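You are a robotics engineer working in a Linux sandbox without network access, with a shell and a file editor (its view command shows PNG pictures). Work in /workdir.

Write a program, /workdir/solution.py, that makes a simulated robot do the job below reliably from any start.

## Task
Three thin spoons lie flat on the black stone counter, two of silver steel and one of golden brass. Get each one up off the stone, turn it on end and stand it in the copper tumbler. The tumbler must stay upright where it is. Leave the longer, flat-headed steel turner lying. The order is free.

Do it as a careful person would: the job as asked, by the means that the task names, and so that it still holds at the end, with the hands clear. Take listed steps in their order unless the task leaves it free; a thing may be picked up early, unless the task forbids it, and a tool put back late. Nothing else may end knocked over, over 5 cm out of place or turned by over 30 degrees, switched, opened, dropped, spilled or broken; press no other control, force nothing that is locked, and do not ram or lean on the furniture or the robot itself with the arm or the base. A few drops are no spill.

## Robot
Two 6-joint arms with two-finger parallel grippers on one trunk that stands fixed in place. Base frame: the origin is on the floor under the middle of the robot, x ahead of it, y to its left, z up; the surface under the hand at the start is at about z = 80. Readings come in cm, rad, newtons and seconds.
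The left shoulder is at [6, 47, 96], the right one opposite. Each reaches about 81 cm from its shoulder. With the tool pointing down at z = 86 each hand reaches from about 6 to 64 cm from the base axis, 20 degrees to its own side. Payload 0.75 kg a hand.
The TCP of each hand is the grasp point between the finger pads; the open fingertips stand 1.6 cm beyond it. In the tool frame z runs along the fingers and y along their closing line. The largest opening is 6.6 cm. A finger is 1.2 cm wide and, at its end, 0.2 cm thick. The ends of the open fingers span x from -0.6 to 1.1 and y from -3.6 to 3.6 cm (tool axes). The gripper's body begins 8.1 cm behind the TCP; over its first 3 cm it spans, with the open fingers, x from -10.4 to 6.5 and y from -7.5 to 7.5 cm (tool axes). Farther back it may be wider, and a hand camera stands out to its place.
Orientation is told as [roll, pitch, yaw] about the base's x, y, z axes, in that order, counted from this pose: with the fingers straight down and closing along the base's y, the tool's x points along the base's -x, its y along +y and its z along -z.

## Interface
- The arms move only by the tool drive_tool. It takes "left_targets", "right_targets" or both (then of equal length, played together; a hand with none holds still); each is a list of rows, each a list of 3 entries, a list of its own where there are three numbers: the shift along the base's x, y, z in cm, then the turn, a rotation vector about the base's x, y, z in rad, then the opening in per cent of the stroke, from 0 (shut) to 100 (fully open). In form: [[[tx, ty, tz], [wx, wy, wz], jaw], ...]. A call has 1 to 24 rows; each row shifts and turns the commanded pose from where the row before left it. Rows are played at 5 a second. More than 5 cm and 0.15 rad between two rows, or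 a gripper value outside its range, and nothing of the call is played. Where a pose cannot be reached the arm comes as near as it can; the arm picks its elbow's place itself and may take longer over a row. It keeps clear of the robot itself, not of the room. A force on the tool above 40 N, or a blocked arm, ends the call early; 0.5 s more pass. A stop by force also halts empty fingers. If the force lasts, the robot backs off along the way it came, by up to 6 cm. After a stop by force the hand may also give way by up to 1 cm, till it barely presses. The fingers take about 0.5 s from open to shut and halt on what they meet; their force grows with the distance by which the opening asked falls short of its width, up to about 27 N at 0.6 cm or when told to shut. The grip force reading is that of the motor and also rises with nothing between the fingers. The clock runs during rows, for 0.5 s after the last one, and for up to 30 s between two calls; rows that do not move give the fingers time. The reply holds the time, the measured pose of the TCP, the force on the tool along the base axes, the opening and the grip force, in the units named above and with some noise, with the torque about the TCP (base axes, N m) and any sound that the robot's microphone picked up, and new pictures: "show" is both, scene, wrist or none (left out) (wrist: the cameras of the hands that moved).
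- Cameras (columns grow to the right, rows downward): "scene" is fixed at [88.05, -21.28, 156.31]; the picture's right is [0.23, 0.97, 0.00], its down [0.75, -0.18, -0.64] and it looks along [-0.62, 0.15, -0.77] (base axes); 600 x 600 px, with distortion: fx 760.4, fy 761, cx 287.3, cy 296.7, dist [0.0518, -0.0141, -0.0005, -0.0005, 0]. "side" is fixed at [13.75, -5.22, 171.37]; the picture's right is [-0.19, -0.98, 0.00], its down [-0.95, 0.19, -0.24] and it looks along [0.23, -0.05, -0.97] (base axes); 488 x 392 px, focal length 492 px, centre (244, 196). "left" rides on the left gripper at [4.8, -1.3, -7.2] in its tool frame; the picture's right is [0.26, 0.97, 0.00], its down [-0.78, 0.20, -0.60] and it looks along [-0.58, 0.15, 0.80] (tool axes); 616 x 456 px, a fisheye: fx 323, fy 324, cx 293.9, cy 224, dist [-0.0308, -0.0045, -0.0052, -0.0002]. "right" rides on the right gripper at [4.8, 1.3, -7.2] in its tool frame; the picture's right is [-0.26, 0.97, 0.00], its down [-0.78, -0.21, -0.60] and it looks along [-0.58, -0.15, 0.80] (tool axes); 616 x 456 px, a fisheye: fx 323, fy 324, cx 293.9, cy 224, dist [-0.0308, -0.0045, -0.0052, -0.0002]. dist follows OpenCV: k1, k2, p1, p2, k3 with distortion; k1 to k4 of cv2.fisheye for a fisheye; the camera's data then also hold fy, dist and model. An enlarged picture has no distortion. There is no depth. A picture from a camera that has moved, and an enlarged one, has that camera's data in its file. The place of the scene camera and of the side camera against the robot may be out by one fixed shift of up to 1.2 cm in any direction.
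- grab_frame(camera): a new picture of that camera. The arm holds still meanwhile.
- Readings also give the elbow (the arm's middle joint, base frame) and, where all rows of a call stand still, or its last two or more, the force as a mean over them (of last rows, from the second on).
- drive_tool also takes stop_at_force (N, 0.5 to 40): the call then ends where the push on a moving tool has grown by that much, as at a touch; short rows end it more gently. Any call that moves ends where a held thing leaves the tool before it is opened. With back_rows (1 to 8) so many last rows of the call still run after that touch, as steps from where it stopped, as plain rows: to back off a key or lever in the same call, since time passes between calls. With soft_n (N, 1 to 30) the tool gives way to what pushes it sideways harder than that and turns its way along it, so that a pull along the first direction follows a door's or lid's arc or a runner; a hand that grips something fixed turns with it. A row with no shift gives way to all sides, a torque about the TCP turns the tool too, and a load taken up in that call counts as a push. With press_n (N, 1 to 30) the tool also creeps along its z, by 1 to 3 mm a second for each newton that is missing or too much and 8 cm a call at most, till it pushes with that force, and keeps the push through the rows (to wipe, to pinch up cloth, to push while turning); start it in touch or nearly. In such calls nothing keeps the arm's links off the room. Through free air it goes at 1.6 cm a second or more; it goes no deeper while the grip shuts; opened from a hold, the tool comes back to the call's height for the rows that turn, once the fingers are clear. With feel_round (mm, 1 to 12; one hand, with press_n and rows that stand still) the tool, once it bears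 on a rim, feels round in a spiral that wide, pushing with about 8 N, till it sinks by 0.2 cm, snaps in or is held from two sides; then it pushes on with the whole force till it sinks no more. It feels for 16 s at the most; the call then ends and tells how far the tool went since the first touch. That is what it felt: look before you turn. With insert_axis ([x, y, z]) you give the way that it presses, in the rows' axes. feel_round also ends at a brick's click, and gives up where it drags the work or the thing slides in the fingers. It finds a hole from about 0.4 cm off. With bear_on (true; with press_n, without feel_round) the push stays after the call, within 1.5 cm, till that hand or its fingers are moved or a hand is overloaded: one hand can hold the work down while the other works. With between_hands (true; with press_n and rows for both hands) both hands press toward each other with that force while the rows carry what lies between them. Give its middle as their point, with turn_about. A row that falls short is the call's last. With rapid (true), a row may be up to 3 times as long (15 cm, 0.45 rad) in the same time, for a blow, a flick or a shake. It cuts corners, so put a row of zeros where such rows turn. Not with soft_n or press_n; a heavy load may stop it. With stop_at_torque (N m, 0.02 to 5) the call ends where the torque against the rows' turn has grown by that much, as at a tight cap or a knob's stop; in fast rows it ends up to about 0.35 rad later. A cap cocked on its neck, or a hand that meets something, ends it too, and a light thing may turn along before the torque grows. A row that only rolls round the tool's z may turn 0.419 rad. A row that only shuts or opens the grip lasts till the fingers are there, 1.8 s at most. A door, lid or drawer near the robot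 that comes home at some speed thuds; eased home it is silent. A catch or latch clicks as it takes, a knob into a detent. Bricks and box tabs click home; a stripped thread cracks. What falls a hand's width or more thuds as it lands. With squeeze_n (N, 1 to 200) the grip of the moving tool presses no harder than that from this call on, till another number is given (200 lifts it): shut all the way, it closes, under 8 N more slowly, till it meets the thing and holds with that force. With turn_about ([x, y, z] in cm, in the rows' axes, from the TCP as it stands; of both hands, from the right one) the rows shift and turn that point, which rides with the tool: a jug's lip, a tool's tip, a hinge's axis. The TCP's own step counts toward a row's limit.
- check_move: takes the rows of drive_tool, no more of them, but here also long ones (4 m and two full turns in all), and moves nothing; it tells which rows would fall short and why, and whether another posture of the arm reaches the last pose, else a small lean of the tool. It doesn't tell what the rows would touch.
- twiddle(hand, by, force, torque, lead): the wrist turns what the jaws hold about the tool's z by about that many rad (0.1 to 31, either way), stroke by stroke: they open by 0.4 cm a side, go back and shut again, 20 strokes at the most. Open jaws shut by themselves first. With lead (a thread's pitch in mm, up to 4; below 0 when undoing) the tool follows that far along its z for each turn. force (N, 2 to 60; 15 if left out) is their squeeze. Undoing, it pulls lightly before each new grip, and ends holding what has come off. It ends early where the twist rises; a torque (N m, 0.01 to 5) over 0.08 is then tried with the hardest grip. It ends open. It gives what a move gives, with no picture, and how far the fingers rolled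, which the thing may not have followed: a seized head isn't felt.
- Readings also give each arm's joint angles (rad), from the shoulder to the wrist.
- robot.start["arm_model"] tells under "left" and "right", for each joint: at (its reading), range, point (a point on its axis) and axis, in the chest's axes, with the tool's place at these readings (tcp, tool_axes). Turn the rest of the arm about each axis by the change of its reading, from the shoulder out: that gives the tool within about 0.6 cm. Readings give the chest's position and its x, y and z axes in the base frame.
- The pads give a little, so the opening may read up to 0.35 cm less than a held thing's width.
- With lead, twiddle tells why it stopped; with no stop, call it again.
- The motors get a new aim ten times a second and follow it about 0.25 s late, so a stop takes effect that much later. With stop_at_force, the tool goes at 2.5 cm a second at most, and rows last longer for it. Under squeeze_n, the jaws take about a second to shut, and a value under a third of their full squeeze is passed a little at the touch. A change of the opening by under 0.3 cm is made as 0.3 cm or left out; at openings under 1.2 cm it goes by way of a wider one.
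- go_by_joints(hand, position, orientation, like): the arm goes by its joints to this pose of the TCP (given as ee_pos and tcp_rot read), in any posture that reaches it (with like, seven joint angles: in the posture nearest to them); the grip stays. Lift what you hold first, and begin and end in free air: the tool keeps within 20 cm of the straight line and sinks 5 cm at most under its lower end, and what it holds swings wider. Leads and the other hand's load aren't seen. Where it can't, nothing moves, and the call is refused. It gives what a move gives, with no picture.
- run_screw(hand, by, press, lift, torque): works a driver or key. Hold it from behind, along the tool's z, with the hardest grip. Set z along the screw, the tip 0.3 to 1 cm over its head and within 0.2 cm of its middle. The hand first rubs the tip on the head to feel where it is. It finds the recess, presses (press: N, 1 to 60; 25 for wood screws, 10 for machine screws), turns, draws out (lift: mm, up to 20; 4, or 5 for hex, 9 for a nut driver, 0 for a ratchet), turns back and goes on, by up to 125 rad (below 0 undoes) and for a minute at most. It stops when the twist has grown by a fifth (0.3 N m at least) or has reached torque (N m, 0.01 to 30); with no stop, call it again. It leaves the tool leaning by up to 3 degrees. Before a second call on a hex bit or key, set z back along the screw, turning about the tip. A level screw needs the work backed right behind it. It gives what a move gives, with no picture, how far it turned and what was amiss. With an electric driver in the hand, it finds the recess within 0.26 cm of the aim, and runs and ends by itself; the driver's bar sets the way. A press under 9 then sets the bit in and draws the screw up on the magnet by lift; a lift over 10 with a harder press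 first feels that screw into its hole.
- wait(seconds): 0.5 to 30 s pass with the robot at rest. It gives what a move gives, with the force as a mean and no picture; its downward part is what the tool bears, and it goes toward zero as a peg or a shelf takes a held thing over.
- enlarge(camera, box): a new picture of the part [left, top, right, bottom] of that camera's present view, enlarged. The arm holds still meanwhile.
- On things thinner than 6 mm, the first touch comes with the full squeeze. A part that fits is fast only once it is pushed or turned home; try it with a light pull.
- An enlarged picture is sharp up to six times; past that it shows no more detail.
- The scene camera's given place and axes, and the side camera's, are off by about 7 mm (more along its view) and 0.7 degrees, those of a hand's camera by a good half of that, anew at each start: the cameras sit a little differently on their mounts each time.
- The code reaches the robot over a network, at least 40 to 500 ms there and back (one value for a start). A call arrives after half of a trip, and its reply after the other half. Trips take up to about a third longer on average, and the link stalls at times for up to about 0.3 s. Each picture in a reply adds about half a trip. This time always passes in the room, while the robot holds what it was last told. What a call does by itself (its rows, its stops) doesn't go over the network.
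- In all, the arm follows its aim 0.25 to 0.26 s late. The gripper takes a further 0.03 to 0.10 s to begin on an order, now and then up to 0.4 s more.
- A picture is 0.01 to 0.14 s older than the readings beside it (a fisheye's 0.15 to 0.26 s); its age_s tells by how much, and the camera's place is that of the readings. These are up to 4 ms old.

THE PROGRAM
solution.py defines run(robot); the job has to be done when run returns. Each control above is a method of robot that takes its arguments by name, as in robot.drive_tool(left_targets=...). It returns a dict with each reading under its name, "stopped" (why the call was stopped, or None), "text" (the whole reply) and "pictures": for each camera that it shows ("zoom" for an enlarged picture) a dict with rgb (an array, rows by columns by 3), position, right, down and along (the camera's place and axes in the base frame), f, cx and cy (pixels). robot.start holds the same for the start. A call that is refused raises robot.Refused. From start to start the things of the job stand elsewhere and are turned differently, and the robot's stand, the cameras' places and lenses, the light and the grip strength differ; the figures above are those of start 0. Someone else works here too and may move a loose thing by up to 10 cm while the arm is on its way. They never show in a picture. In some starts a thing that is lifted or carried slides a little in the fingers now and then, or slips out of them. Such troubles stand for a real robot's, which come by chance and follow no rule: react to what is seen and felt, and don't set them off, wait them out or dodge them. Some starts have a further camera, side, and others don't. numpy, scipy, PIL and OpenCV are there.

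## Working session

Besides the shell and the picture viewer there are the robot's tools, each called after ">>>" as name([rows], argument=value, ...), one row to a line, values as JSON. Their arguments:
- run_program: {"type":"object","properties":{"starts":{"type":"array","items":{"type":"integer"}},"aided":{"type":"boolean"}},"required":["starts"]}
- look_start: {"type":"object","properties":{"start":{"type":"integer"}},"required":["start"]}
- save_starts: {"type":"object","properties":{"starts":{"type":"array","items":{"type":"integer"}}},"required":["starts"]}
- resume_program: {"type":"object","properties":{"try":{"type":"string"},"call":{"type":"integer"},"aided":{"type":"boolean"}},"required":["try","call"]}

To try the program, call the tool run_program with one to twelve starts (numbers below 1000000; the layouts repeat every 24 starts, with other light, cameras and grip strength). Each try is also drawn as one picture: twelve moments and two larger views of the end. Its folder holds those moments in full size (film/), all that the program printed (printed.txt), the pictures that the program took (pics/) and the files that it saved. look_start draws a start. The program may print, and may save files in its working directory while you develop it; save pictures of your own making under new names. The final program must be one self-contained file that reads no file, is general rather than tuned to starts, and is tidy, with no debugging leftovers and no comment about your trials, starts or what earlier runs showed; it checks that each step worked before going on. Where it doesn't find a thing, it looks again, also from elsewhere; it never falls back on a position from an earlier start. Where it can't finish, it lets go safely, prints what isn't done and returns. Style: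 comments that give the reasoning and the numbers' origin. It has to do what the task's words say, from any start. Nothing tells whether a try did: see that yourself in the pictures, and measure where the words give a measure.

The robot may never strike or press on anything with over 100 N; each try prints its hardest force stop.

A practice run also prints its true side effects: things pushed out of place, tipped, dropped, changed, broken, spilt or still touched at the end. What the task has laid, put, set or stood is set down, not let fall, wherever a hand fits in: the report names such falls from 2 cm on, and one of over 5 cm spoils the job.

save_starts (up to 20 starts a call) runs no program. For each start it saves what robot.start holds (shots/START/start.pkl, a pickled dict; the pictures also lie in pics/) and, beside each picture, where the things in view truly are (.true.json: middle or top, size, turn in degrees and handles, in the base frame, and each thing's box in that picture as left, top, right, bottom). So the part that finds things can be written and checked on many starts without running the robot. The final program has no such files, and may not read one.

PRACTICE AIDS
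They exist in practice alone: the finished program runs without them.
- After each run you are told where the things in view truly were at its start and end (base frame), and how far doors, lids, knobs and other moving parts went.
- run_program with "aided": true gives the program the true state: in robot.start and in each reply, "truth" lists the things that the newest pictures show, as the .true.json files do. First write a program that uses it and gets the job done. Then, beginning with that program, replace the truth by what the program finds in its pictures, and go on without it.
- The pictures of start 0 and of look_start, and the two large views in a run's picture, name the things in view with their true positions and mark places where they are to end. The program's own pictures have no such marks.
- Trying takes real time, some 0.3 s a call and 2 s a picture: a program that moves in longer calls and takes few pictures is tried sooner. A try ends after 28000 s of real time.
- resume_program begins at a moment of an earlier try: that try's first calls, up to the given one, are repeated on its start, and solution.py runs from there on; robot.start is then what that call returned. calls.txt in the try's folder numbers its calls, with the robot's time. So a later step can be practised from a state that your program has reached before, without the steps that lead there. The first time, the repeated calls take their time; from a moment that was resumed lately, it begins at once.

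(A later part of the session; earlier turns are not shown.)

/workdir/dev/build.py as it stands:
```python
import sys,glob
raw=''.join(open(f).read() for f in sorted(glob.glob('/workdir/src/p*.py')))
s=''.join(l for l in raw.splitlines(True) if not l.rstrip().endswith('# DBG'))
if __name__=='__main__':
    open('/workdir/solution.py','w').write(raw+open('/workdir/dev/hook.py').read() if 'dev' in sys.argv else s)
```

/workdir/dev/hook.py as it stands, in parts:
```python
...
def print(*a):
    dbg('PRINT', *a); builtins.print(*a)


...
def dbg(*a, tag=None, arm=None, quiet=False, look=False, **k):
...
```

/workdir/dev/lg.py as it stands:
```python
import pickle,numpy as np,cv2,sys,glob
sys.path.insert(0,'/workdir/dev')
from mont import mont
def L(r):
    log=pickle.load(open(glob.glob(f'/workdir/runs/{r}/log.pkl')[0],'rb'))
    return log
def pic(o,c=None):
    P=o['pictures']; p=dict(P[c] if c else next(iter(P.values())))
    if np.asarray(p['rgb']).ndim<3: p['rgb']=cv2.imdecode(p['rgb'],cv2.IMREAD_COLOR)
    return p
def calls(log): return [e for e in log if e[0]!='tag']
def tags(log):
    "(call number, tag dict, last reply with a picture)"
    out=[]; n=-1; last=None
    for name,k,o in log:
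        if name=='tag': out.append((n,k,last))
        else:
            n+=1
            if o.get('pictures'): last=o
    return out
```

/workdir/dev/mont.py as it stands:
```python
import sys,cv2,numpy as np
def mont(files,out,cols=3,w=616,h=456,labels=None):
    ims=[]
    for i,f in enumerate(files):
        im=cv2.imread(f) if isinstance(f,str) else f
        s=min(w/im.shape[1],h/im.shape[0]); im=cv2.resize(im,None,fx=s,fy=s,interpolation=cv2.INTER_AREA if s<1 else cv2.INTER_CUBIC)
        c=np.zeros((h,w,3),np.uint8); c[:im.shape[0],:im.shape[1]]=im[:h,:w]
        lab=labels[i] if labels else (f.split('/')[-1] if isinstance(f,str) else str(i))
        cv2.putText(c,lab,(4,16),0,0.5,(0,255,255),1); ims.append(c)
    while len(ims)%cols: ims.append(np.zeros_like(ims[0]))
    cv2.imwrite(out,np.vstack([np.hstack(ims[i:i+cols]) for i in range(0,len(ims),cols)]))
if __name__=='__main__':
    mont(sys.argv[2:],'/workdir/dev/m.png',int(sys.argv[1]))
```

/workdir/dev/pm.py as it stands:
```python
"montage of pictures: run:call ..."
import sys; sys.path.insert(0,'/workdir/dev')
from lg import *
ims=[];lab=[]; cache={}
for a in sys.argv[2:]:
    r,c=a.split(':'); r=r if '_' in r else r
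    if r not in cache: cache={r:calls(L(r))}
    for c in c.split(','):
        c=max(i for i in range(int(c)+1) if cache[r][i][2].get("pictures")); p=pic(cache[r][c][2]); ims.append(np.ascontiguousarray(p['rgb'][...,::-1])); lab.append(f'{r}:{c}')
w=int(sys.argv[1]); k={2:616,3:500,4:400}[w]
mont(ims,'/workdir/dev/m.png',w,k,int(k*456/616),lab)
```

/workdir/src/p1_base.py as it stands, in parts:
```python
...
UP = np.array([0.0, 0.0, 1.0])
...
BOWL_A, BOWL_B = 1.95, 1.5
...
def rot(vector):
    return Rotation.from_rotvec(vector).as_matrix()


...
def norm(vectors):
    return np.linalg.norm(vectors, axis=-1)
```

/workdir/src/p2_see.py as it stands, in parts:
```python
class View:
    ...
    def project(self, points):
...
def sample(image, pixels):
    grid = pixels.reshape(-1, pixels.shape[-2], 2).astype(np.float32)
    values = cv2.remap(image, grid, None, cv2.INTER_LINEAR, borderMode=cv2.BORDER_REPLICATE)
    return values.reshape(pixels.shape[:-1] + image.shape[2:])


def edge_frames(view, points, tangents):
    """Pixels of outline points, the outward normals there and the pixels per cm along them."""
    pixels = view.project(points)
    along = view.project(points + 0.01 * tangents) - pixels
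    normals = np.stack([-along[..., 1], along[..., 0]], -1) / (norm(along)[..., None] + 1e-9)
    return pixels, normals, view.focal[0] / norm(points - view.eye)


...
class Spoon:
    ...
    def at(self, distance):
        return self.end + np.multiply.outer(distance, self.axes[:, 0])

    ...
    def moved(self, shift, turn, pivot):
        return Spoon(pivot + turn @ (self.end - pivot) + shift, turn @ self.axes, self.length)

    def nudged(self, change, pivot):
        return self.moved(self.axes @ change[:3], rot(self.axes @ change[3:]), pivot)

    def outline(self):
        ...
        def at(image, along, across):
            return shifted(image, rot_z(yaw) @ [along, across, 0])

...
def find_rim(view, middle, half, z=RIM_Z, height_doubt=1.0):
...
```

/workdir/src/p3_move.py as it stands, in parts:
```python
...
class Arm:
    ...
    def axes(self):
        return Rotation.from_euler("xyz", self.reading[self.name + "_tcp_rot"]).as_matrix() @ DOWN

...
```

View /workdir/dev/m.png

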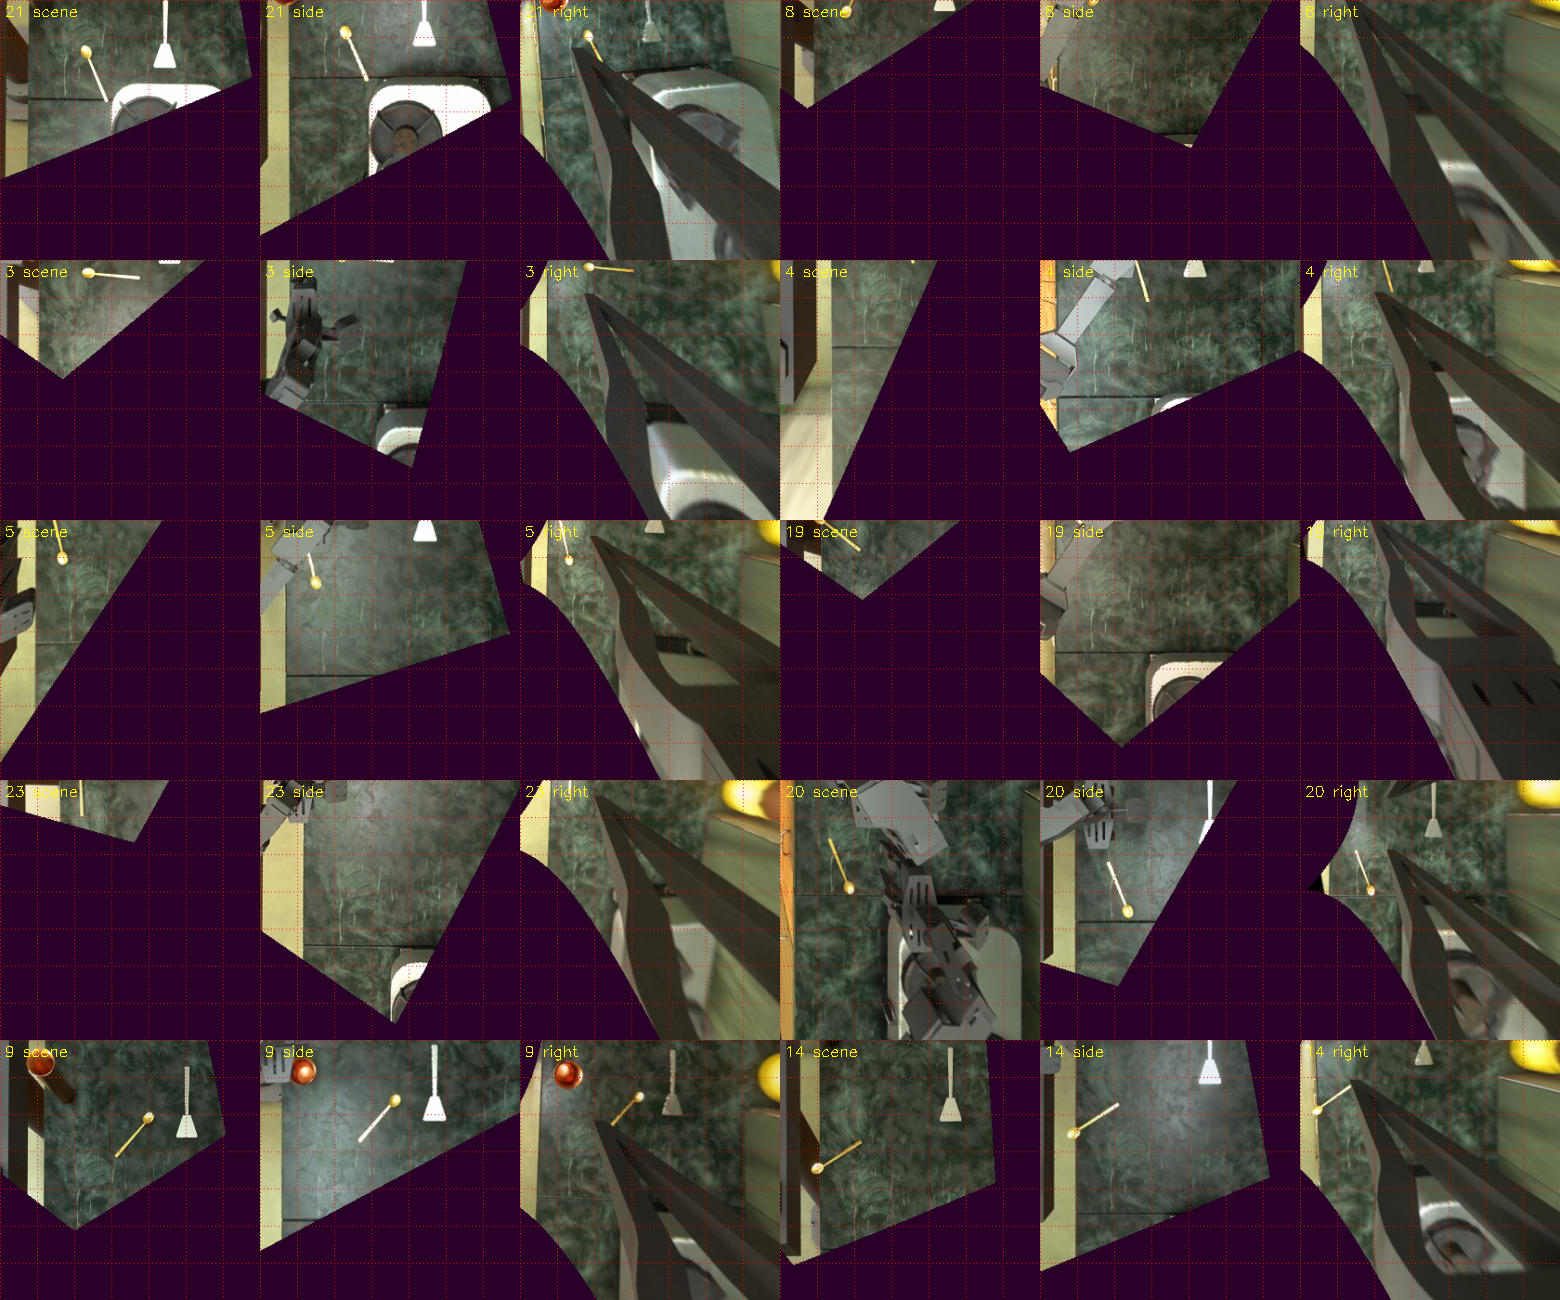

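```bash
cd /workdir && python3 - <<'EOF'
import sys; sys.path.insert(0,'/workdir/dev')
from lg import *
from build import s as SRC
exec(SRC)
ims=[];lab=[]
for r in ('008_start14','008_start3','008_start12'):
    log=L(r); C=calls(log)
    for n,k,o in tags(log):
        if k['name']=='bottom':
            i=next(i for i in range(n+1,len(C)) if C[i][2].get('pictures'))
            p=pic(C[i][2]); v=View(p); cup=[t for t in C[0][2]['truth'] if t['name']=='copper tumbler'][0]['centre']
            rr=find_rim(v,np.array(cup),6,height_doubt=2)[0][2]
            u,w=v.project(rr).astype(int)
            ims.append(np.ascontiguousarray(p['rgb'][max(w-190,0):w+70,max(u-100,0):u+100,::-1])); lab.append(f'{r}:{i}')
mont(ims[:9],'dev/m.png',5,320,416,lab)
EOF
```

```text
(no output)
```

View /workdir/dev/m.png

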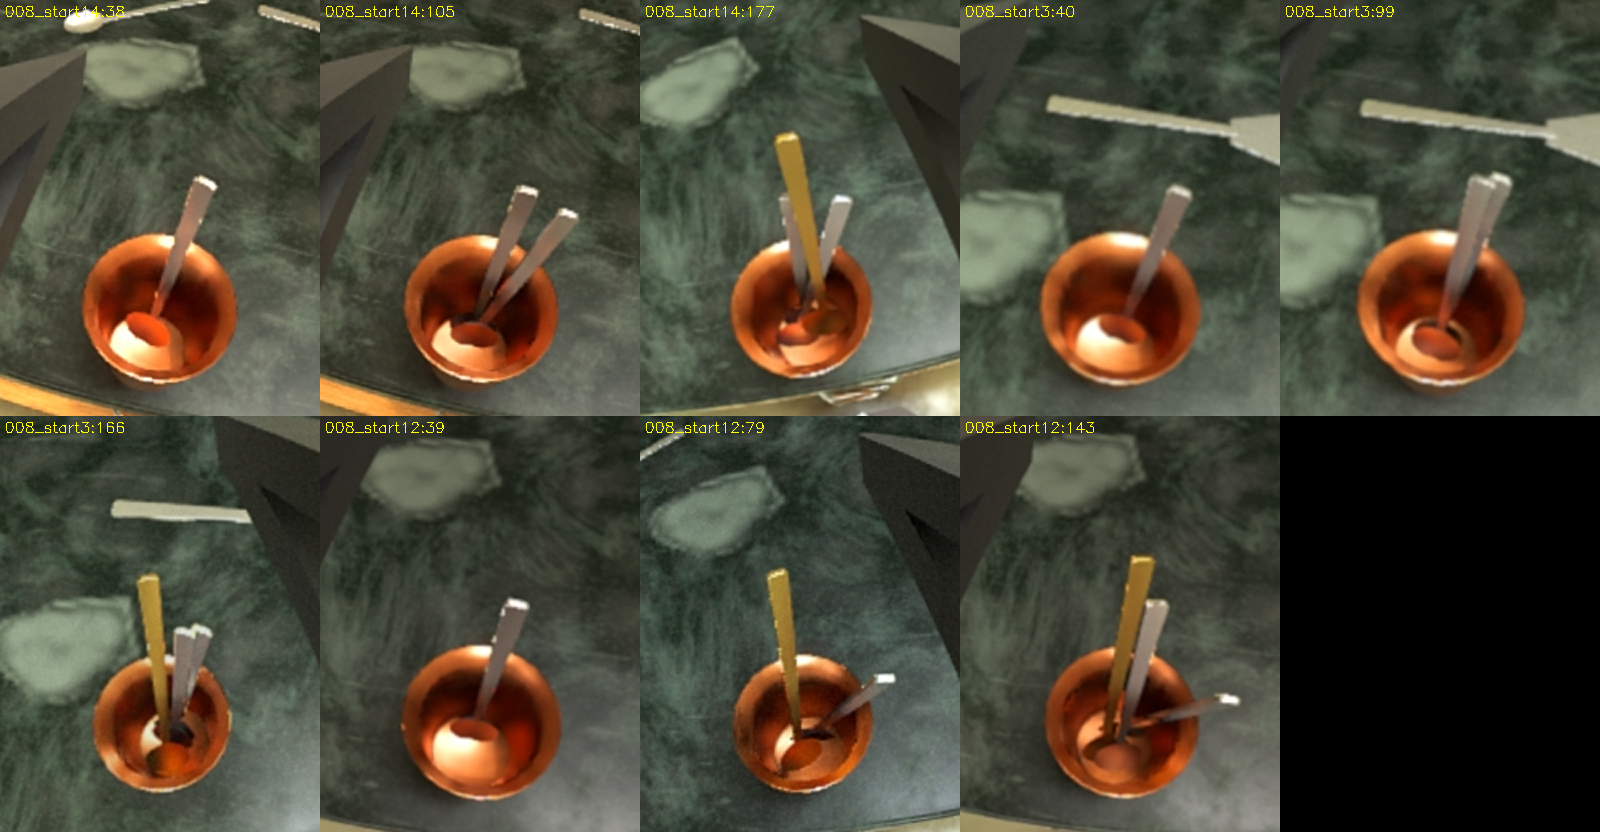

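```bash
cd /workdir && python3 dev/show.py 008_start14 163 176; python3 - <<'EOF'
import sys; sys.path.insert(0,'/workdir/dev')
from lg import *
np.set_printoptions(precision=2,suppress=True,linewidth=200)
C=calls(L('008_start14'))
for i in range(164,180):
    print(i,C[i][0],[(t['name'][:2],t['centre'],t['yaw'],t['tilt'],t.get('foot_top_z')) for t in C[i][2].get('truth',[]) if 'spoon' in t['name'] or 'copper' in t['name']])
EOF
grep -h -E "^(14[0-9]|15[0-9]|16[0-9])\|" runs/008_start14/dbg.txt | cut -c1-160
python3 dev/pm.py 3 008_start14:166,173,161
```

```text
163 r 5 sum [ 0.39 -1.39 -2.73] jaw 0 None t 310.3 p [ 26.72   2.4  106.49] F [-0.1, 24.7, 1.4] w 0.82
165 r 2 sum [ 0.23  0.36 -0.11] jaw 0 None t 311.6 p [ 26.94   2.4  106.7 ] F [-0.5, -9.2, -6.2] w 0.82
167 r 5 sum [ 0.05  0.49 -1.82] jaw 0 None t 313.4 p [ 26.99   2.75 106.41] F [-1.9, -6.3, 1.3] w 0.82
168 r 8 sum [-0.    0.14 -4.03] jaw 0 None t 315.6 p [ 27.07   3.   102.2 ] F [0.6, -7.1, 2.5] w 0.82
169 r 8 sum [ 1.94 -0.11 -3.24] jaw 0 None t 317.9 p [28.93  2.64 99.26] F [-1.8, -4.8, 2.6] w 0.82
170 r 7 sum [ 1.42  0.25 -2.82] jaw 0 None t 319.9 p [30.78  2.81 97.75] F [-2.4, -7.5, 10.4] w 0.82
171 r 6 sum [-0.43  0.08 -2.41] jaw 0 None t 321.8 p [31.06  2.98 97.04] F [-0.5, -9.8, 19.3] w 0.82
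172 r 6 sum [-0.71 -0.09 -1.7 ] jaw 0 None t 323.6 p [30.89  2.92 95.53] F [6.4, 4.6, 20.6] w 0.77
174 r 3 sum [0. 0. 0.] jaw 33 None t 325.3 p [29.56  2.83 92.45] F [-0.1, 2.5, 4.7] w 2.16
175 r 7 sum [-3.  0.  7.] jaw 33 None t 327.3 p [26.42  2.8  97.01] F [0.7, -2.5, -8.9] w 2.16
176 r 6 sum [ 1.47  0.09 11.37] jaw 100 None t 329.1 p [ 27.98   3.53 108.  ] F [1.6, -2.6, -8.4] w 6.6
164 grab_frame [('st', [31.3, 3.3, 87.8], 156.0, 82, [80.3, 95.4]), ('br', [28.9, 2.7, 100.6], 19.0, 95, [92.0, 109.1]), ('st', [30.8, 2.4, 87.7], 127.0, 82, [80.1, 95.3]), ('co', [28.9, 3.5, 84.9], -121.0, 0, [80.0, 89.8])]
165 drive_tool [('st', [31.3, 3.3, 87.8], 156.0, 82, [80.3, 95.4]), ('br', [29.1, 2.7, 100.8], 21.0, 95, [92.3, 109.3]), ('st', [30.8, 2.4, 87.7], 127.0, 82, [80.1, 95.3]), ('co', [28.9, 3.5, 84.9], -121.0, 0, [80.0, 89.8])]
166 grab_frame [('st', [31.3, 3.3, 87.8], 156.0, 82, [80.3, 95.4]), ('br', [29.1, 2.8, 100.9], 22.0, 95, [92.3, 109.4]), ('st', [30.8, 2.4, 87.7], 127.0, 82, [80.1, 95.3]), ('co', [28.9, 3.5, 84.9], -121.0, 0, [80.0, 89.8])]
167 drive_tool [('st', [31.3, 3.3, 87.8], 156.0, 82, [80.3, 95.4]), ('br', [29.2, 3.3, 100.5], 33.0, 95, [91.9, 109.1]), ('st', [30.8, 2.4, 87.7], 127.0, 82, [80.1, 95.3]), ('co', [28.9, 3.5, 84.9], -121.0, 0, [80.0, 89.8])]
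168 drive_tool [('st', [31.3, 3.3, 87.8], 156.0, 82, [80.3, 95.4]), ('br', [29.3, 3.4, 96.3], 18.0, 96, [87.8, 104.8]), ('st', [30.8, 2.4, 87.7], 127.0, 82, [80.1, 95.3]), ('co', [28.9, 3.5, 84.9], -121.0, 0, [80.0, 89.8])]
169 drive_tool [('st', [31.3, 3.3, 87.8], 156.0, 82, [80.3, 95.4]), ('br', [30.3, 3.0, 93.1], 147.0, 88, [84.5, 101.6]), ('st', [30.8, 2.4, 87.7], 127.0, 82, [80.1, 95.3]), ('co', [28.9, 3.5, 84.9], -121.0, 0, [80.0, 89.8])]
170 drive_tool [('st', [31.3, 3.3, 87.8], 156.0, 82, [80.3, 95.4]), ('br', [31.2, 2.9, 91.6], -178.0, 80, [83.1, 100.0]), ('st', [30.8, 2.4, 87.7], 129.0, 81, [80.1, 95.3]), ('co', [29.0, 3.5, 84.9], -121.0, 0, [80.0, 89.9])]
171 drive_tool [('st', [31.3, 3.4, 87.8], 158.0, 81, [80.3, 95.3]), ('br', [31.3, 3.0, 91.5], -174.0, 77, [83.1, 99.8]), ('st', [30.7, 2.5, 87.6], 130.0, 79, [80.1, 95.2]), ('co', [28.9, 3.5, 84.9], -121.0, 0, [80.0, 89.8])]
172 drive_tool [('st', [31.3, 3.4, 87.8], 159.0, 80, [80.3, 95.3]), ('br', [31.3, 3.0, 91.4], -177.0, 76, [83.1, 99.7]), ('st', [30.7, 2.5, 87.6], 131.0, 78, [80.0, 95.1]), ('co', [28.9, 3.5, 84.9], -121.0, 0, [80.0, 89.8])]
173 grab_frame [('st', [31.3, 3.4, 87.8], 159.0, 80, [80.3, 95.3]), ('br', [31.3, 3.0, 91.4], -178.0, 76, [83.1, 99.7]), ('st', [30.7, 2.5, 87.6], 131.0, 78, [80.0, 95.1]), ('co', [28.9, 3.5, 84.9], -121.0, 0, [80.0, 89.8])]
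174 drive_tool [('st', [31.3, 3.4, 87.8], 159.0, 79, [80.3, 95.3]), ('br', [31.1, 2.5, 90.8], 178.0, 75, [82.5, 99.1]), ('st', [30.5, 2.8, 87.4], 128.0, 75, [80.0, 94.9]), ('co', [28.9, 3.5, 84.9], -121.0, 0, [80.0, 89.8])]
175 drive_tool [('st', [31.3, 3.4, 87.8], 159.0, 79, [80.3, 95.3]), ('br', [31.1, 2.5, 90.8], 178.0, 75, [82.5, 99.1]), ('st', [30.5, 2.8, 87.4], 128.0, 75, [80.0, 94.9]), ('co', [28.9, 3.5, 84.9], -121.0, 0, [80.0, 89.8])]
176 drive_tool [('st', [31.3, 3.4, 87.8], 159.0, 79, [80.3, 95.3]), ('br', [31.1, 2.5, 90.8], 178.0, 75, [82.5, 99.1]), ('st', [30.5, 2.8, 87.4], 128.0, 75, [80.0, 94.9]), ('co', [28.9, 3.5, 84.9], -121.0, 0, [80.0, 89.8])]
177 grab_frame [('st', [31.3, 3.4, 87.8], 159.0, 79, [80.3, 95.3]), ('br', [31.1, 2.5, 90.8], 178.0, 75, [82.5, 99.1]), ('st', [30.5, 2.8, 87.4], 128.0, 75, [80.0, 94.9]), ('co', [28.9, 3.5, 84.9], -121.0, 0, [80.0, 89.8])]
178 drive_tool [('st', [31.3, 3.4, 87.8], 159.0, 79, [80.3, 95.3]), ('br', [31.1, 2.5, 90.8], 178.0, 75, [82.5, 99.1]), ('st', [30.5, 2.8, 87.4], 128.0, 75, [80.0, 94.9]), ('co', [28.9, 3.5, 84.9], -121.0, 0, [80.0, 89.8])]
179 drive_tool [('st', [31.3, 3.4, 87.8], 159.0, 79, [80.3, 95.3]), ('br', [31.1, 2.5, 90.8], 178.0, 75, [82.5, 99.1]), ('st', [30.5, 2.8, 87.4], 128.0, 75, [80.0, 94.9])]
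144| rim [29.6  3.1 89.2] high [29.3  2.5 89.2] low [29.4  2.7 89.1] plumb [ 1.4 -0.7  0. ] 
148| sight [(1.0, 1.0, [-0.6, 1.8, -0.2], 17.55), (0.23, 0.47, [-23.3, -21.9, 1.4], 17.55)] 
151|  near [0.3 0.  2.2] 
153|  down [-0.   0.3  0.6] z 80.7 
155|  shut w 0.82 z 80.13 
156|  refit [ 2.3  0.1 -0.8] [-0.937, -0.021, 0.35] [1.0, 1.0, 0.59] w 0.82 
159|  refit [ 2.3  0.1 -0.9] [-0.91, -0.01, 0.414] [1.0, 1.0, 0.55] w 0.82 
164|  over 0.45 [-0.   0.1  0. ] tip [-1.2 -0.3  2.1] w 0.82  T([ 2.4 -0.2] y156 t82 f80.3) T([ 0.  -0.8] y19 t95 f92.0) T([ 1.9 -1.1] y127 t82 f80.1)
166|  over 0.45 [0.  0.1 0. ] tip [-0.9 -0.3  2.3] w 0.82  T([ 2.4 -0.2] y156 t82 f80.3) T([ 0.2 -0.7] y22 t95 f92.3) T([ 1.9 -1.1] y127 t82 f80.1)
```

View /workdir/dev/m.png

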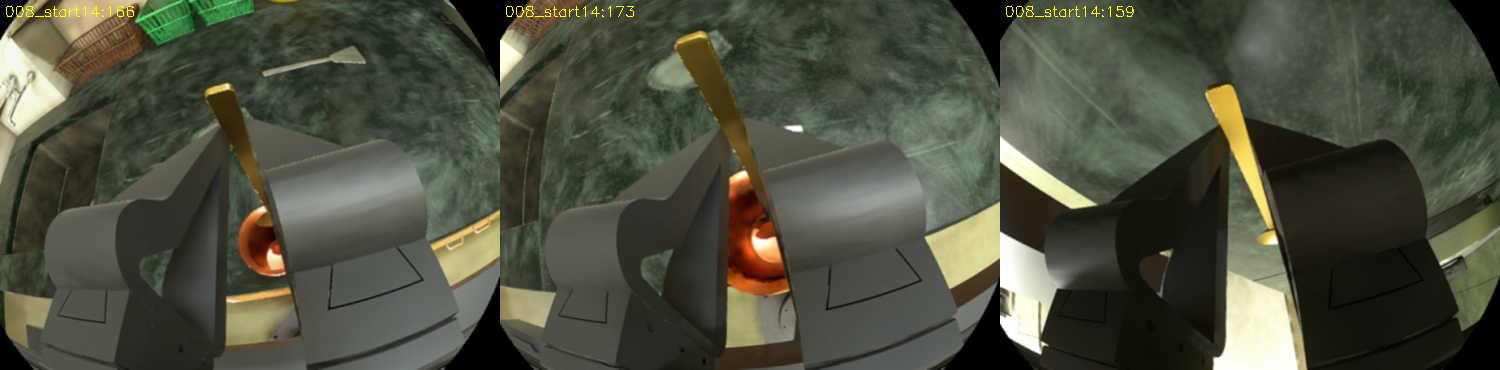

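```bash
cd /workdir && cat > dev/t_tip.py <<'EOF'
import sys,os; sys.path.insert(0,'/workdir/dev')
from lg import *
from build import s as SRC
exec(SRC)
np.set_printoptions(precision=1,suppress=True,linewidth=200,sign=' ')
def true_dir(t):
    yaw=np.radians(t['yaw']); L=t['size'][0]
    h=(t['foot_top_z'][1]-t['foot_top_z'][0])
    c=abs(np.cos(np.radians(t['tilt'])))
    return yaw,c
rows=[]
for r in sorted(glob.glob('runs/'+sys.argv[1]+'*')):
    r=os.path.basename(r); log=L(r); T=tags(log); C=calls(log)
    cup=np.array([t for t in C[0][2]['truth'] if t['name']=='copper tumbler'][0]['centre'])
    refits=[]; plumbs=[l for l in open(f'runs/{r}/dbg.txt') if '| rim' in l] if os.path.exists(f'runs/{r}/dbg.txt') else []
    for j,(n,k,o) in enumerate(T):
        if k['name']=='rim': refits=[]; pl=[l for l in plumbs if l.startswith(f'{n}|')]
        if k['name']=='refit': refits.append(k)
        if k['name']=='over' and T[j+1][1]['name']!='over' and pl:
            t=[t for t in o['truth'] if 'spoon' in t['name'] and t['centre'][2]>93]
            if not t: continue
            t=t[0]; Ln=k['held']['length']
            ahead=k['axes'][:,2]*[1,1,0]; ahead/=norm(ahead)
            s=np.cos(np.radians(t['tilt']))*-1   # + : tip farther ahead
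            tip=np.array(t['centre'])-cup+ahead*s*Ln/2
            pv=np.radians(np.array(pl[0].split('plumb [')[1].split(']')[0].split(),float)); P=rot(pv)
            out=[]
            for q in refits:
                h=q['held']; d=h['axes'][:,0]; e=k['nip']+k['axes']@(h['end']+Ln*d)-k['rim']
                out.append(((P@e)@ahead-tip@ahead, np.degrees(np.arcsin((P@k['axes']@d)@ahead))-np.degrees(np.arcsin(s))))
            side=np.cross(UP,ahead); ey=(P@e)@side-(np.array(t['centre'])-cup)@side
            b=np.mean(refits[-1].get('seen',0))
            rows.append([*out[0],*out[-1],ey]); print(r,n,k['arm'][0],'tilt',t['tilt'],'shut: tip,pitch',np.array(out[0]),'lift:',np.array(out[-1]),'side %.1f'%ey,'plumb %.1f'%np.degrees(pv@side))
R=np.array(rows); print('mean',R.mean(0),'sd',R.std(0))
EOF
python3 dev/t_tip.py 008
```

```text
008_start1 52 r tilt 89 shut: tip,pitch [ 0.3  2.1] lift: [-0.2 -0.4] side -0.7 plumb 1.6
008_start1 142 r tilt 91 shut: tip,pitch [-0.  -0.9] lift: [-0.  -0.8] side -0.4 plumb 2.1
008_start1 254 l tilt 88 shut: tip,pitch [-0.   2.1] lift: [ 0.   2.2] side -0.4 plumb 1.5
008_start1 343 l tilt 89 shut: tip,pitch [-0.1  1.7] lift: [-0.1  1.4] side -0.6 plumb 1.3
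008_start12 29 l tilt 91 shut: tip,pitch [-0.6 -0.4] lift: [-0.6 -0.5] side -0.7 plumb -4.7
008_start12 69 r tilt 92 shut: tip,pitch [-0.4 -1.4] lift: [-0.3 -1.3] side -0.5 plumb 6.5
008_start12 133 l tilt 88 shut: tip,pitch [-0.3  1.8] lift: [-0.3  1.7] side -0.1 plumb -4.7
008_start13 52 l tilt 89 shut: tip,pitch [-0.1  0.9] lift: [-0.1  1.2] side 0.2 plumb -1.0
008_start13 91 r tilt 89 shut: tip,pitch [-0.2  1.7] lift: [-0.2  1.8] side 0.4 plumb -1.3
008_start13 132 l tilt 87 shut: tip,pitch [ 0.4  2. ] lift: [ 0.5  2.7] side -0.1 plumb -1.1
008_start14 28 l tilt 92 shut: tip,pitch [-0.5 -3.7] lift: [-0.1 -1.7] side 0.0 plumb 2.7
008_start14 95 l tilt 97 shut: tip,pitch [-1.1 -7.1] lift: [-1.  -7.1] side -0.1 plumb 3.1
008_start14 166 r tilt 95 shut: tip,pitch [-3.  -9.1] lift: [-2.  -5.2] side 0.3 plumb -0.7
008_start16 174 l tilt 92 shut: tip,pitch [-0.4 -1.2] lift: [-0.4 -1.1] side -0.2 plumb -3.7
008_start16 239 l tilt 92 shut: tip,pitch [ 0.3 -0.4] lift: [-0.2 -2. ] side 0.0 plumb -3.0
008_start16 277 l tilt 93 shut: tip,pitch [-1.6 -6.8] lift: [-0.7 -2.8] side -0.2 plumb -3.4
008_start17 54 l tilt 90 shut: tip,pitch [ 0.5  3.2] lift: [-0.2 -0.2] side 0.1 plumb -3.6
008_start17 91 r tilt 90 shut: tip,pitch [ 0.1  0.6] lift: [-0.1 -0.2] side -0.1 plumb 2.1
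008_start17 209 l tilt 88 shut: tip,pitch [-0.3  1.6] lift: [-0.2  1.7] side 0.1 plumb -3.9
008_start21 60 r tilt 88 shut: tip,pitch [-0.3  2.5] lift: [-0.3  2.4] side 1.2 plumb -0.6
008_start21 130 l tilt 89 shut: tip,pitch [-0.5  2. ] lift: [-0.5  1.7] side -1.0 plumb -1.9
008_start21 171 l tilt 88 shut: tip,pitch [-0.2  3.7] lift: [-0.5  2.3] side -0.9 plumb -1.7
008_start22 91 l tilt 93 shut: tip,pitch [-0.9 -2.6] lift: [-1.  -2.9] side -0.3 plumb 0.7
008_start22 131 r tilt 91 shut: tip,pitch [ 0.2  0.1] lift: [-0.  -0.8] side 0.5 plumb -2.2
008_start22 172 l tilt 93 shut: tip,pitch [-0.9 -2.4] lift: [-1.  -3.1] side -0.3 plumb 0.7
008_start3 30 l tilt 91 shut: tip,pitch [ 0.1 -0.3] lift: [-0.  -0.9] side 0.2 plumb -2.6
008_start3 89 l tilt 89 shut: tip,pitch [-0.   0.9] lift: [ 0.   0.9] side 0.4 plumb -4.0
008_start3 155 r tilt 87 shut: tip,pitch [-0.3  2.5] lift: [-0.3  2.4] side 0.2 plumb 2.2
008_start5 56 l tilt 89 shut: tip,pitch [-0.2  0.7] lift: [-0.1  0.9] side -0.9 plumb -1.1
008_start5 96 r tilt 91 shut: tip,pitch [-0.1 -1.9] lift: [ 0.  -1.5] side -0.2 plumb 3.7
008_start5 135 l tilt 89 shut: tip,pitch [ 0.3  2.9] lift: [-0.1  1.4] side -0.9 plumb -0.7
008_start8 57 l tilt 93 shut: tip,pitch [ 0.4 -0.6] lift: [-0.1 -2.4] side 0.0 plumb 1.6
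008_start8 96 l tilt 92 shut: tip,pitch [ 0. -2.] lift: [ 0.1 -2. ] side 0.2 plumb 2.5
008_start8 160 l tilt 91 shut: tip,pitch [ 0.1 -0.8] lift: [ 0. -1.] side 0.1 plumb 1.3
008_start9 28 r tilt 89 shut: tip,pitch [ 0.4  2.4] lift: [ 0.1  1.4] side 0.0 plumb 2.3
008_start9 104 l tilt 92 shut: tip,pitch [-0.6 -1.9] lift: [-0.7 -2.3] side -0.2 plumb 4.1
008_start9 193 r tilt 95 shut: tip,pitch [-0.9 -2.8] lift: [-1.3 -4.9] side -0.2 plumb 2.4
mean [-0.3 -0.3 -0.3 -0.5 -0.1] sd [ 0.6  2.9  0.5  2.3  0.4]
```

```bash
cd /workdir && python3 - <<'EOF'
import sys,os; sys.path.insert(0,'/workdir/dev')
from lg import *
from build import s as SRC
exec(SRC)
ims=[];lab=[]
for r in ['008_start%d'%s for s in (14,22,9,16,3,12,21)]:
    log=L(r); T=tags(log)
    for j,(n,k,o) in enumerate(T):
        if k['name']=='over' and T[j+1][1]['name']!='over':
            p=pic(o); v=View(p); h=Spoon(**k['held']).moved(k['nip'],k['axes'],np.zeros(3))
            px=v.project(h.outline()[0]); c=v.project(h.at(h.length-4)).astype(int)
            im=cv2.resize(np.ascontiguousarray(p['rgb'][c[1]-60:c[1]+60,c[0]-55:c[0]+55,::-1]),None,fx=2,fy=2,interpolation=cv2.INTER_CUBIC)
            for u,w in px[38::2]: cv2.circle(im,(int(2*(u-c[0]+55)),int(2*(w-c[1]+60))),1,(0,255,0),-1)
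            ims.append(im); lab.append(f'{r[9:]}:{n} {h.length:.0f}')
mont(ims[:21],'dev/m.png',7,220,240,lab)
EOF
```

```text
(no output)
```

View /workdir/dev/m.png

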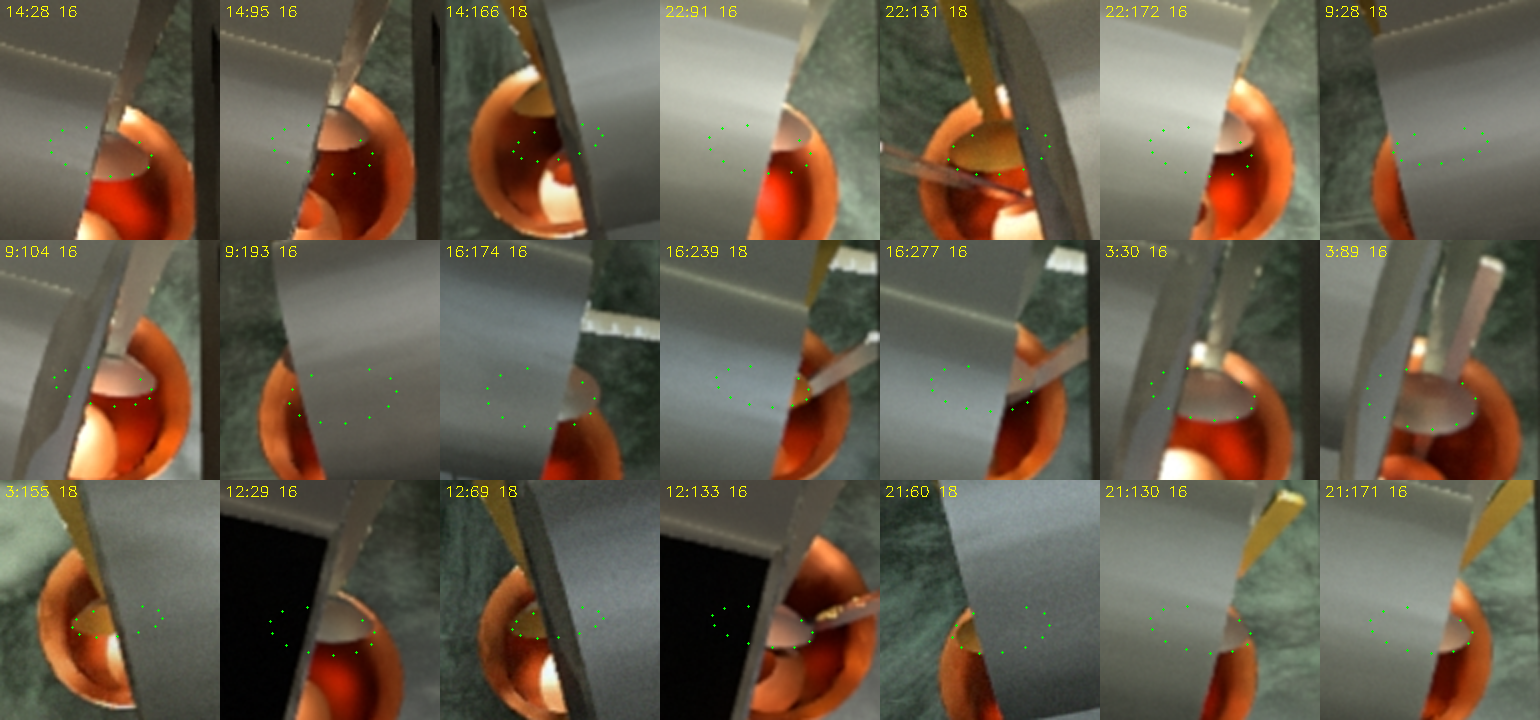

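```bash
cd /workdir && cat > dev/t_sag.py <<'EOF'
import sys,os; sys.path.insert(0,'/workdir/dev')
from lg import *
from build import s as SRC
exec(SRC)
np.set_printoptions(precision=1,suppress=True,linewidth=200,sign=' ')
def sag_of(view,spoon,nip):
    a=np.linspace(-1.7,1.7,40)
    sags=np.radians(np.arange(-4,14,0.5)); scores=[]
    green=np.ascontiguousarray(view.rgb[...,1])
    for sag in sags:
        s=spoon.nudged(np.array([0,0,0,0,sag,0]),nip)
        pts=s.end+np.c_[s.length-BOWL_A+BOWL_A*np.cos(a),BOWL_B*np.sin(a),0*a+.2]@s.axes.T
        tan=np.c_[-BOWL_A*np.sin(a),BOWL_B*np.cos(a),0*a]@s.axes.T
        px,n,_=edge_frames(view,pts,tan)
        i,o=sample(view.rgb,px-2*n),sample(view.rgb,px+2*n)
        step=np.clip((i[:,1]-o[:,1])/(i[:,1]+o[:,1]+10)/0.2,0,1)
        metal=(i[:,0]>i[:,1]+8)&(i[:,1]>0.6*i[:,0])
        scores.append((step*metal).mean())
    k=np.argmax(np.array(scores)-0.3*np.abs(sags))
    return sags[k],scores[k]
rows=[]
for r in sorted(sum((glob.glob('runs/'+a+'*') for a in sys.argv[1:]),[])):
    r=os.path.basename(r); log=L(r); T=tags(log); C=calls(log)
    cup=np.array([t for t in C[0][2]['truth'] if t['name']=='copper tumbler'][0]['centre'])
    plumbs=[l for l in open(f'runs/{r}/dbg.txt') if '| rim' in l]
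    for j,(n,k,o) in enumerate(T):
        if k['name']=='rim': pl=[l for l in plumbs if l.startswith(f'{n}|')]
        if k['name']=='over' and T[j+1][1]['name']!='over' and pl:
            t=[t for t in o['truth'] if 'spoon' in t['name'] and t['centre'][2]>93]
            if not t: continue
            t=t[0]; Ln=k['held']['length']
            ahead=k['axes'][:,2]*[1,1,0]; ahead/=norm(ahead)
            s=-np.cos(np.radians(t['tilt'])); tip=np.array(t['centre'])-cup+ahead*s*Ln/2
            P=rot(np.radians(np.array(pl[0].split('plumb [')[1].split(']')[0].split(),float)))
            h=Spoon(**k['held']).moved(k['nip'],k['axes'],np.zeros(3))
            sag,sc=sag_of(View(pic(o)),h,k['nip']); h2=h.nudged(np.array([0,0,0,0,sag,0]),k['nip'])
            e=[(P@(q.at(Ln)-k['rim']))@ahead-tip@ahead for q in (h,h2)]
            rows.append([*e,sc]); print('%s:%d sag %.1f sc %.2f err %.1f>%.1f'%(r[9:],n,np.degrees(sag),sc,*e),end=' | ' if len(rows)%3 else '\n')
R=np.array(rows); e=np.where(R[:,2]>0.18,R[:,1],R[:,0]); print('\n',R[:,0].mean().round(2),R[:,0].std().round(2),e.mean().round(2),e.std().round(2))
EOF
python3 dev/t_sag.py 008
```

```text
1:52 sag 1.5 sc 0.09 err -0.2>0.1 | 1:142 sag 0.0 sc 0.44 err -0.0>-0.0 | 1:254 sag 0.0 sc 0.00 err 0.0>0.0
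1:343 sag 0.0 sc 0.00 err -0.1>-0.1 | 12:29 sag 2.0 sc 0.40 err -0.6>-0.2 | 12:69 sag 0.0 sc 0.38 err -0.3>-0.3
12:133 sag 0.0 sc 0.45 err -0.3>-0.3 | 13:52 sag -4.0 sc 0.08 err -0.1>-1.0 | 13:91 sag 0.0 sc 0.47 err -0.2>-0.2
13:132 sag 0.0 sc 0.00 err 0.5>0.5 | 14:28 sag 0.0 sc 0.25 err -0.1>-0.1 | 14:95 sag 4.5 sc 0.32 err -1.0>-0.0
14:166 sag 7.0 sc 0.32 err -2.0>-0.1 | 16:174 sag 0.5 sc 0.27 err -0.4>-0.3 | 16:239 sag 0.0 sc 0.05 err -0.2>-0.2
16:277 sag 1.0 sc 0.30 err -0.7>-0.4 | 17:54 sag 0.0 sc 0.43 err -0.2>-0.2 | 17:91 sag 0.5 sc 0.55 err -0.1>0.0
17:209 sag 0.0 sc 0.45 err -0.2>-0.2 | 21:60 sag 0.0 sc 0.15 err -0.3>-0.3 | 21:130 sag 0.0 sc 0.21 err -0.5>-0.5
21:171 sag 0.5 sc 0.33 err -0.5>-0.4 | 22:91 sag 3.5 sc 0.27 err -1.0>-0.2 | 22:131 sag 1.0 sc 0.37 err -0.0>0.2
22:172 sag 3.5 sc 0.40 err -1.0>-0.3 | 3:30 sag 0.0 sc 0.63 err -0.0>-0.0 | 3:89 sag -0.5 sc 0.62 err 0.0>-0.1
3:155 sag 1.0 sc 0.20 err -0.3>-0.1 | 5:56 sag 0.0 sc 0.59 err -0.1>-0.1 | 5:96 sag 3.0 sc 0.19 err 0.0>0.8
5:135 sag -0.5 sc 0.55 err -0.1>-0.2 | 8:57 sag 0.0 sc 0.44 err -0.1>-0.1 | 8:96 sag 0.0 sc 0.55 err 0.1>0.1
8:160 sag 0.0 sc 0.57 err 0.0>0.0 | 9:28 sag -2.5 sc 0.10 err 0.1>-0.5 | 9:104 sag 1.5 sc 0.57 err -0.7>-0.3
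9:193 sag 9.5 sc 0.10 err -1.3>0.7 | 
 -0.33 0.46 -0.14 0.31
```

```bash
cd /workdir && cat > dev/t_slide.py <<'EOF'
import sys,os; sys.path.insert(0,'/workdir/dev')
from lg import *
from build import s as SRC
exec(SRC)
def slide_of(view,spoon):
    slides=np.arange(-3,2.01,0.05)
    pts=spoon.at(slides)[:,None]+np.outer(np.linspace(-.3,.3,7),spoon.axes[:,1])
    prof=np.log(sample(view.red,view.project(pts))+10)
    step=np.median(prof[3:]-prof[:-3],axis=1); s=slides[:-3]+.075
    k=np.argmax(step-0.15*np.abs(s))
    return s[k],step[k]
ims=[];lab=[]
for r in sorted(sum((glob.glob('runs/'+a+'*') for a in sys.argv[1:]),[])):
    r=os.path.basename(r); log=L(r); T=tags(log); out=[]
    for j,(n,k,o) in enumerate(T):
        if k['name']=='over' and T[j+1][1]['name']!='over' or k['name']=='bottom':
            h=Spoon(**k['held']).moved(k['nip'],k['axes'],np.zeros(3)); v=View(pic(o))
            s,sc=slide_of(v,h); out.append('%s%d %.2f(%.1f)'%(k['name'][0],n,s,sc))
            if sc<0.5 or abs(s+.1)>.3:
                c=v.project(h.end).astype(int); im=np.ascontiguousarray(v.rgb[max(c[1]-90,0):c[1]+70,c[0]-70:c[0]+70,::-1]).astype(np.uint8)
                q=v.project(h.at(s)).astype(int); cv2.circle(im,(q[0]-c[0]+70,q[1]-max(c[1]-90,0)),2,(0,0,255),-1); ims.append(im); lab.append(f'{r[9:]}:{n}')
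    print(r,' '.join(out))
mont(ims[:24],'dev/m.png',8,190,217,lab)
EOF
python3 dev/t_slide.py 008
```

```text
008_start1 o52 -0.63(0.7) b58 -0.28(1.1) o142 0.02(1.1) b148 -0.08(1.3) o254 -0.13(1.1) o343 -0.08(1.0) b349 -1.58(1.1)
008_start12 o29 -0.13(1.3) b35 -0.18(1.1) o69 -0.33(1.5) b75 -0.28(0.5) o133 -0.13(1.5) b139 -0.18(0.8)
008_start13 o52 -0.53(0.7) b58 -0.08(1.0) o91 -0.18(1.2) b97 -0.23(1.3) o132 -0.28(0.8) b138 -0.08(0.7)
008_start14 o28 0.02(1.3) b34 -0.03(1.2) o95 -0.03(1.2) b101 -0.08(1.3) o166 -0.23(1.4) b173 -2.13(1.4)
008_start16 o174 -0.18(0.6) b180 -0.88(0.9) o239 -0.88(0.4) b245 -0.43(1.2) o277 -0.43(1.0) b283 -0.48(1.0)
008_start17 o54 -0.18(1.0) b60 -0.08(0.8) o91 -0.13(0.9) b97 -0.18(1.3) o209 -0.13(1.2) b215 -0.18(0.8)
008_start21 o60 -0.48(0.8) b66 -0.03(1.4) o130 -0.13(1.2) b136 -0.13(0.8) o171 -0.13(1.0) b177 -0.18(0.8)
008_start22 o91 -0.13(0.8) b97 -0.23(0.9) o131 -0.38(1.0) b137 -0.38(1.1) o172 -0.08(0.9) b178 -0.08(0.9)
008_start3 o30 -0.08(1.2) b36 -0.08(1.0) o89 0.07(0.8) b95 0.02(1.2) o155 -0.28(1.4) b161 -0.28(0.9)
008_start5 o56 -0.68(0.9) b62 -0.03(1.4) o96 -0.13(1.2) b102 -0.23(1.2) o135 -0.33(0.8) b141 -0.23(0.8)
008_start8 o57 -2.08(0.9) b63 -0.08(1.1) o96 -0.08(1.1) b102 -1.78(1.3) o160 0.02(1.2) b166 -0.03(0.8)
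008_start9 o28 -0.08(1.4) b34 -0.13(1.3) o104 -0.23(1.2) b110 -0.33(1.0) o193 -0.68(1.3) b199 -0.73(1.4)
```

View /workdir/dev/m.png

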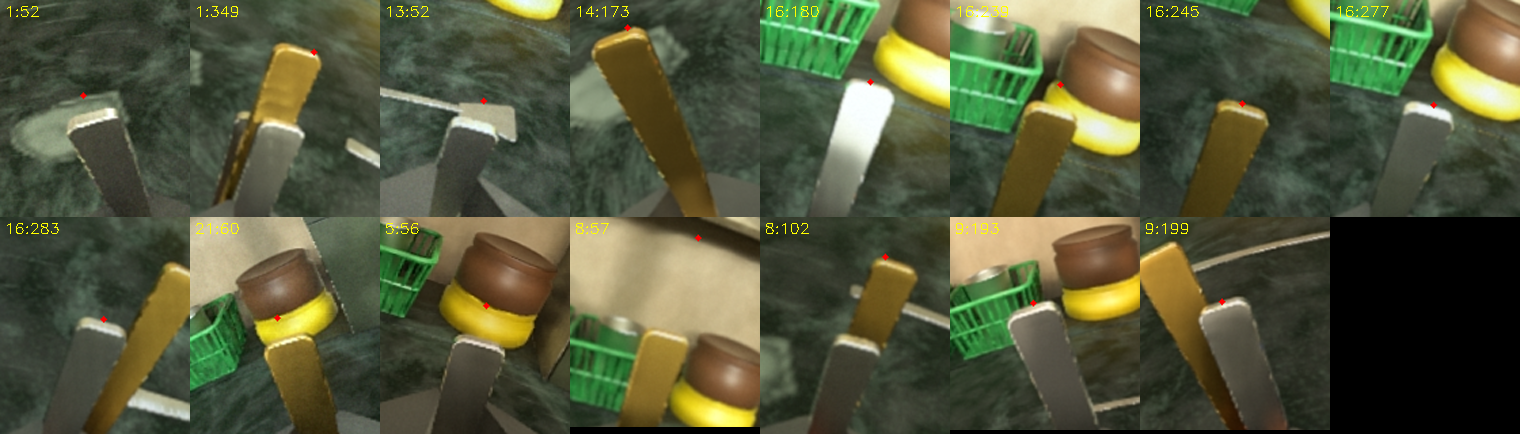

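```bash
cd /workdir && python3 - <<'EOF'
s=open('dev/t_slide.py').read()
a=s.index('def slide_of'); b=s.index('ims=[]')
s=s[:a]+'''def slide_of(view,spoon):
    places=np.arange(1.3,-3,-0.05)
    pts=spoon.at(places)[:,None]+np.outer(np.linspace(-.2,.2,5),spoon.axes[:,1])
    prof=np.log(np.median(sample(view.rgb,view.project(pts)),axis=1)+20)
    step=np.abs(prof[3:]-prof[:-3]).max(axis=1)
    k=np.argmax(step>0.25)
    return places[k+3]-0.1,step[k:k+4].max()
'''+s[b:].replace('sc<0.5','sc<0.3')
open('dev/t_slide.py','w').write(s)
EOF
python3 dev/t_slide.py 008
```

```text
008_start1 o52 -0.10(1.1) b58 -0.10(1.1) o142 0.10(0.9) b148 -0.00(0.9) o254 -0.00(1.0) o343 -0.00(0.5) b349 -0.00(0.8)
008_start12 o29 -0.00(1.3) b35 -0.00(1.3) o69 -0.15(1.4) b75 -0.20(1.1) o133 -0.00(1.4) b139 -0.00(1.0)
008_start13 o52 0.05(1.0) b58 0.10(1.0) o91 -0.05(1.3) b97 -0.10(1.3) o132 0.10(1.0) b138 0.10(0.7)
008_start14 o28 0.10(1.1) b34 0.10(1.0) o95 0.10(1.2) b101 0.05(1.1) o166 -0.05(1.6) b173 -2.00(0.9)
008_start16 o174 -0.20(1.1) b180 -1.00(1.0) o239 -0.30(1.3) b245 -0.30(1.1) o277 -0.25(0.9) b283 -0.30(0.9)
008_start17 o54 -0.00(0.8) b60 -0.00(0.8) o91 -0.05(1.1) b97 -0.05(1.1) o209 -0.00(0.9) b215 -0.00(1.0)
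008_start21 o60 -0.05(1.0) b66 -0.00(0.9) o130 -0.00(1.0) b136 -0.00(1.0) o171 -0.00(1.0) b177 -0.00(0.8)
008_start22 o91 -0.05(0.8) b97 -0.10(0.8) o131 -0.35(0.9) b137 -0.35(0.8) o172 0.10(0.8) b178 0.05(0.8)
008_start3 o30 0.05(0.9) b36 0.05(0.7) o89 0.05(1.3) b95 0.05(0.6) o155 -0.15(1.4) b161 -0.10(1.1)
008_start5 o56 -0.00(0.9) b62 -0.00(0.8) o96 0.10(1.8) b102 -0.00(1.6) o135 -0.05(0.9) b141 -0.05(0.6)
008_start8 o57 -0.00(1.0) b63 -0.05(0.7) o96 0.10(1.0) b102 0.10(1.1) o160 0.05(0.6) b166 0.10(0.5)
008_start9 o28 -0.00(1.2) b34 -0.00(1.3) o104 -0.05(1.0) b110 -0.15(0.8) o193 -0.60(0.8) b199 -0.70(0.6)
```

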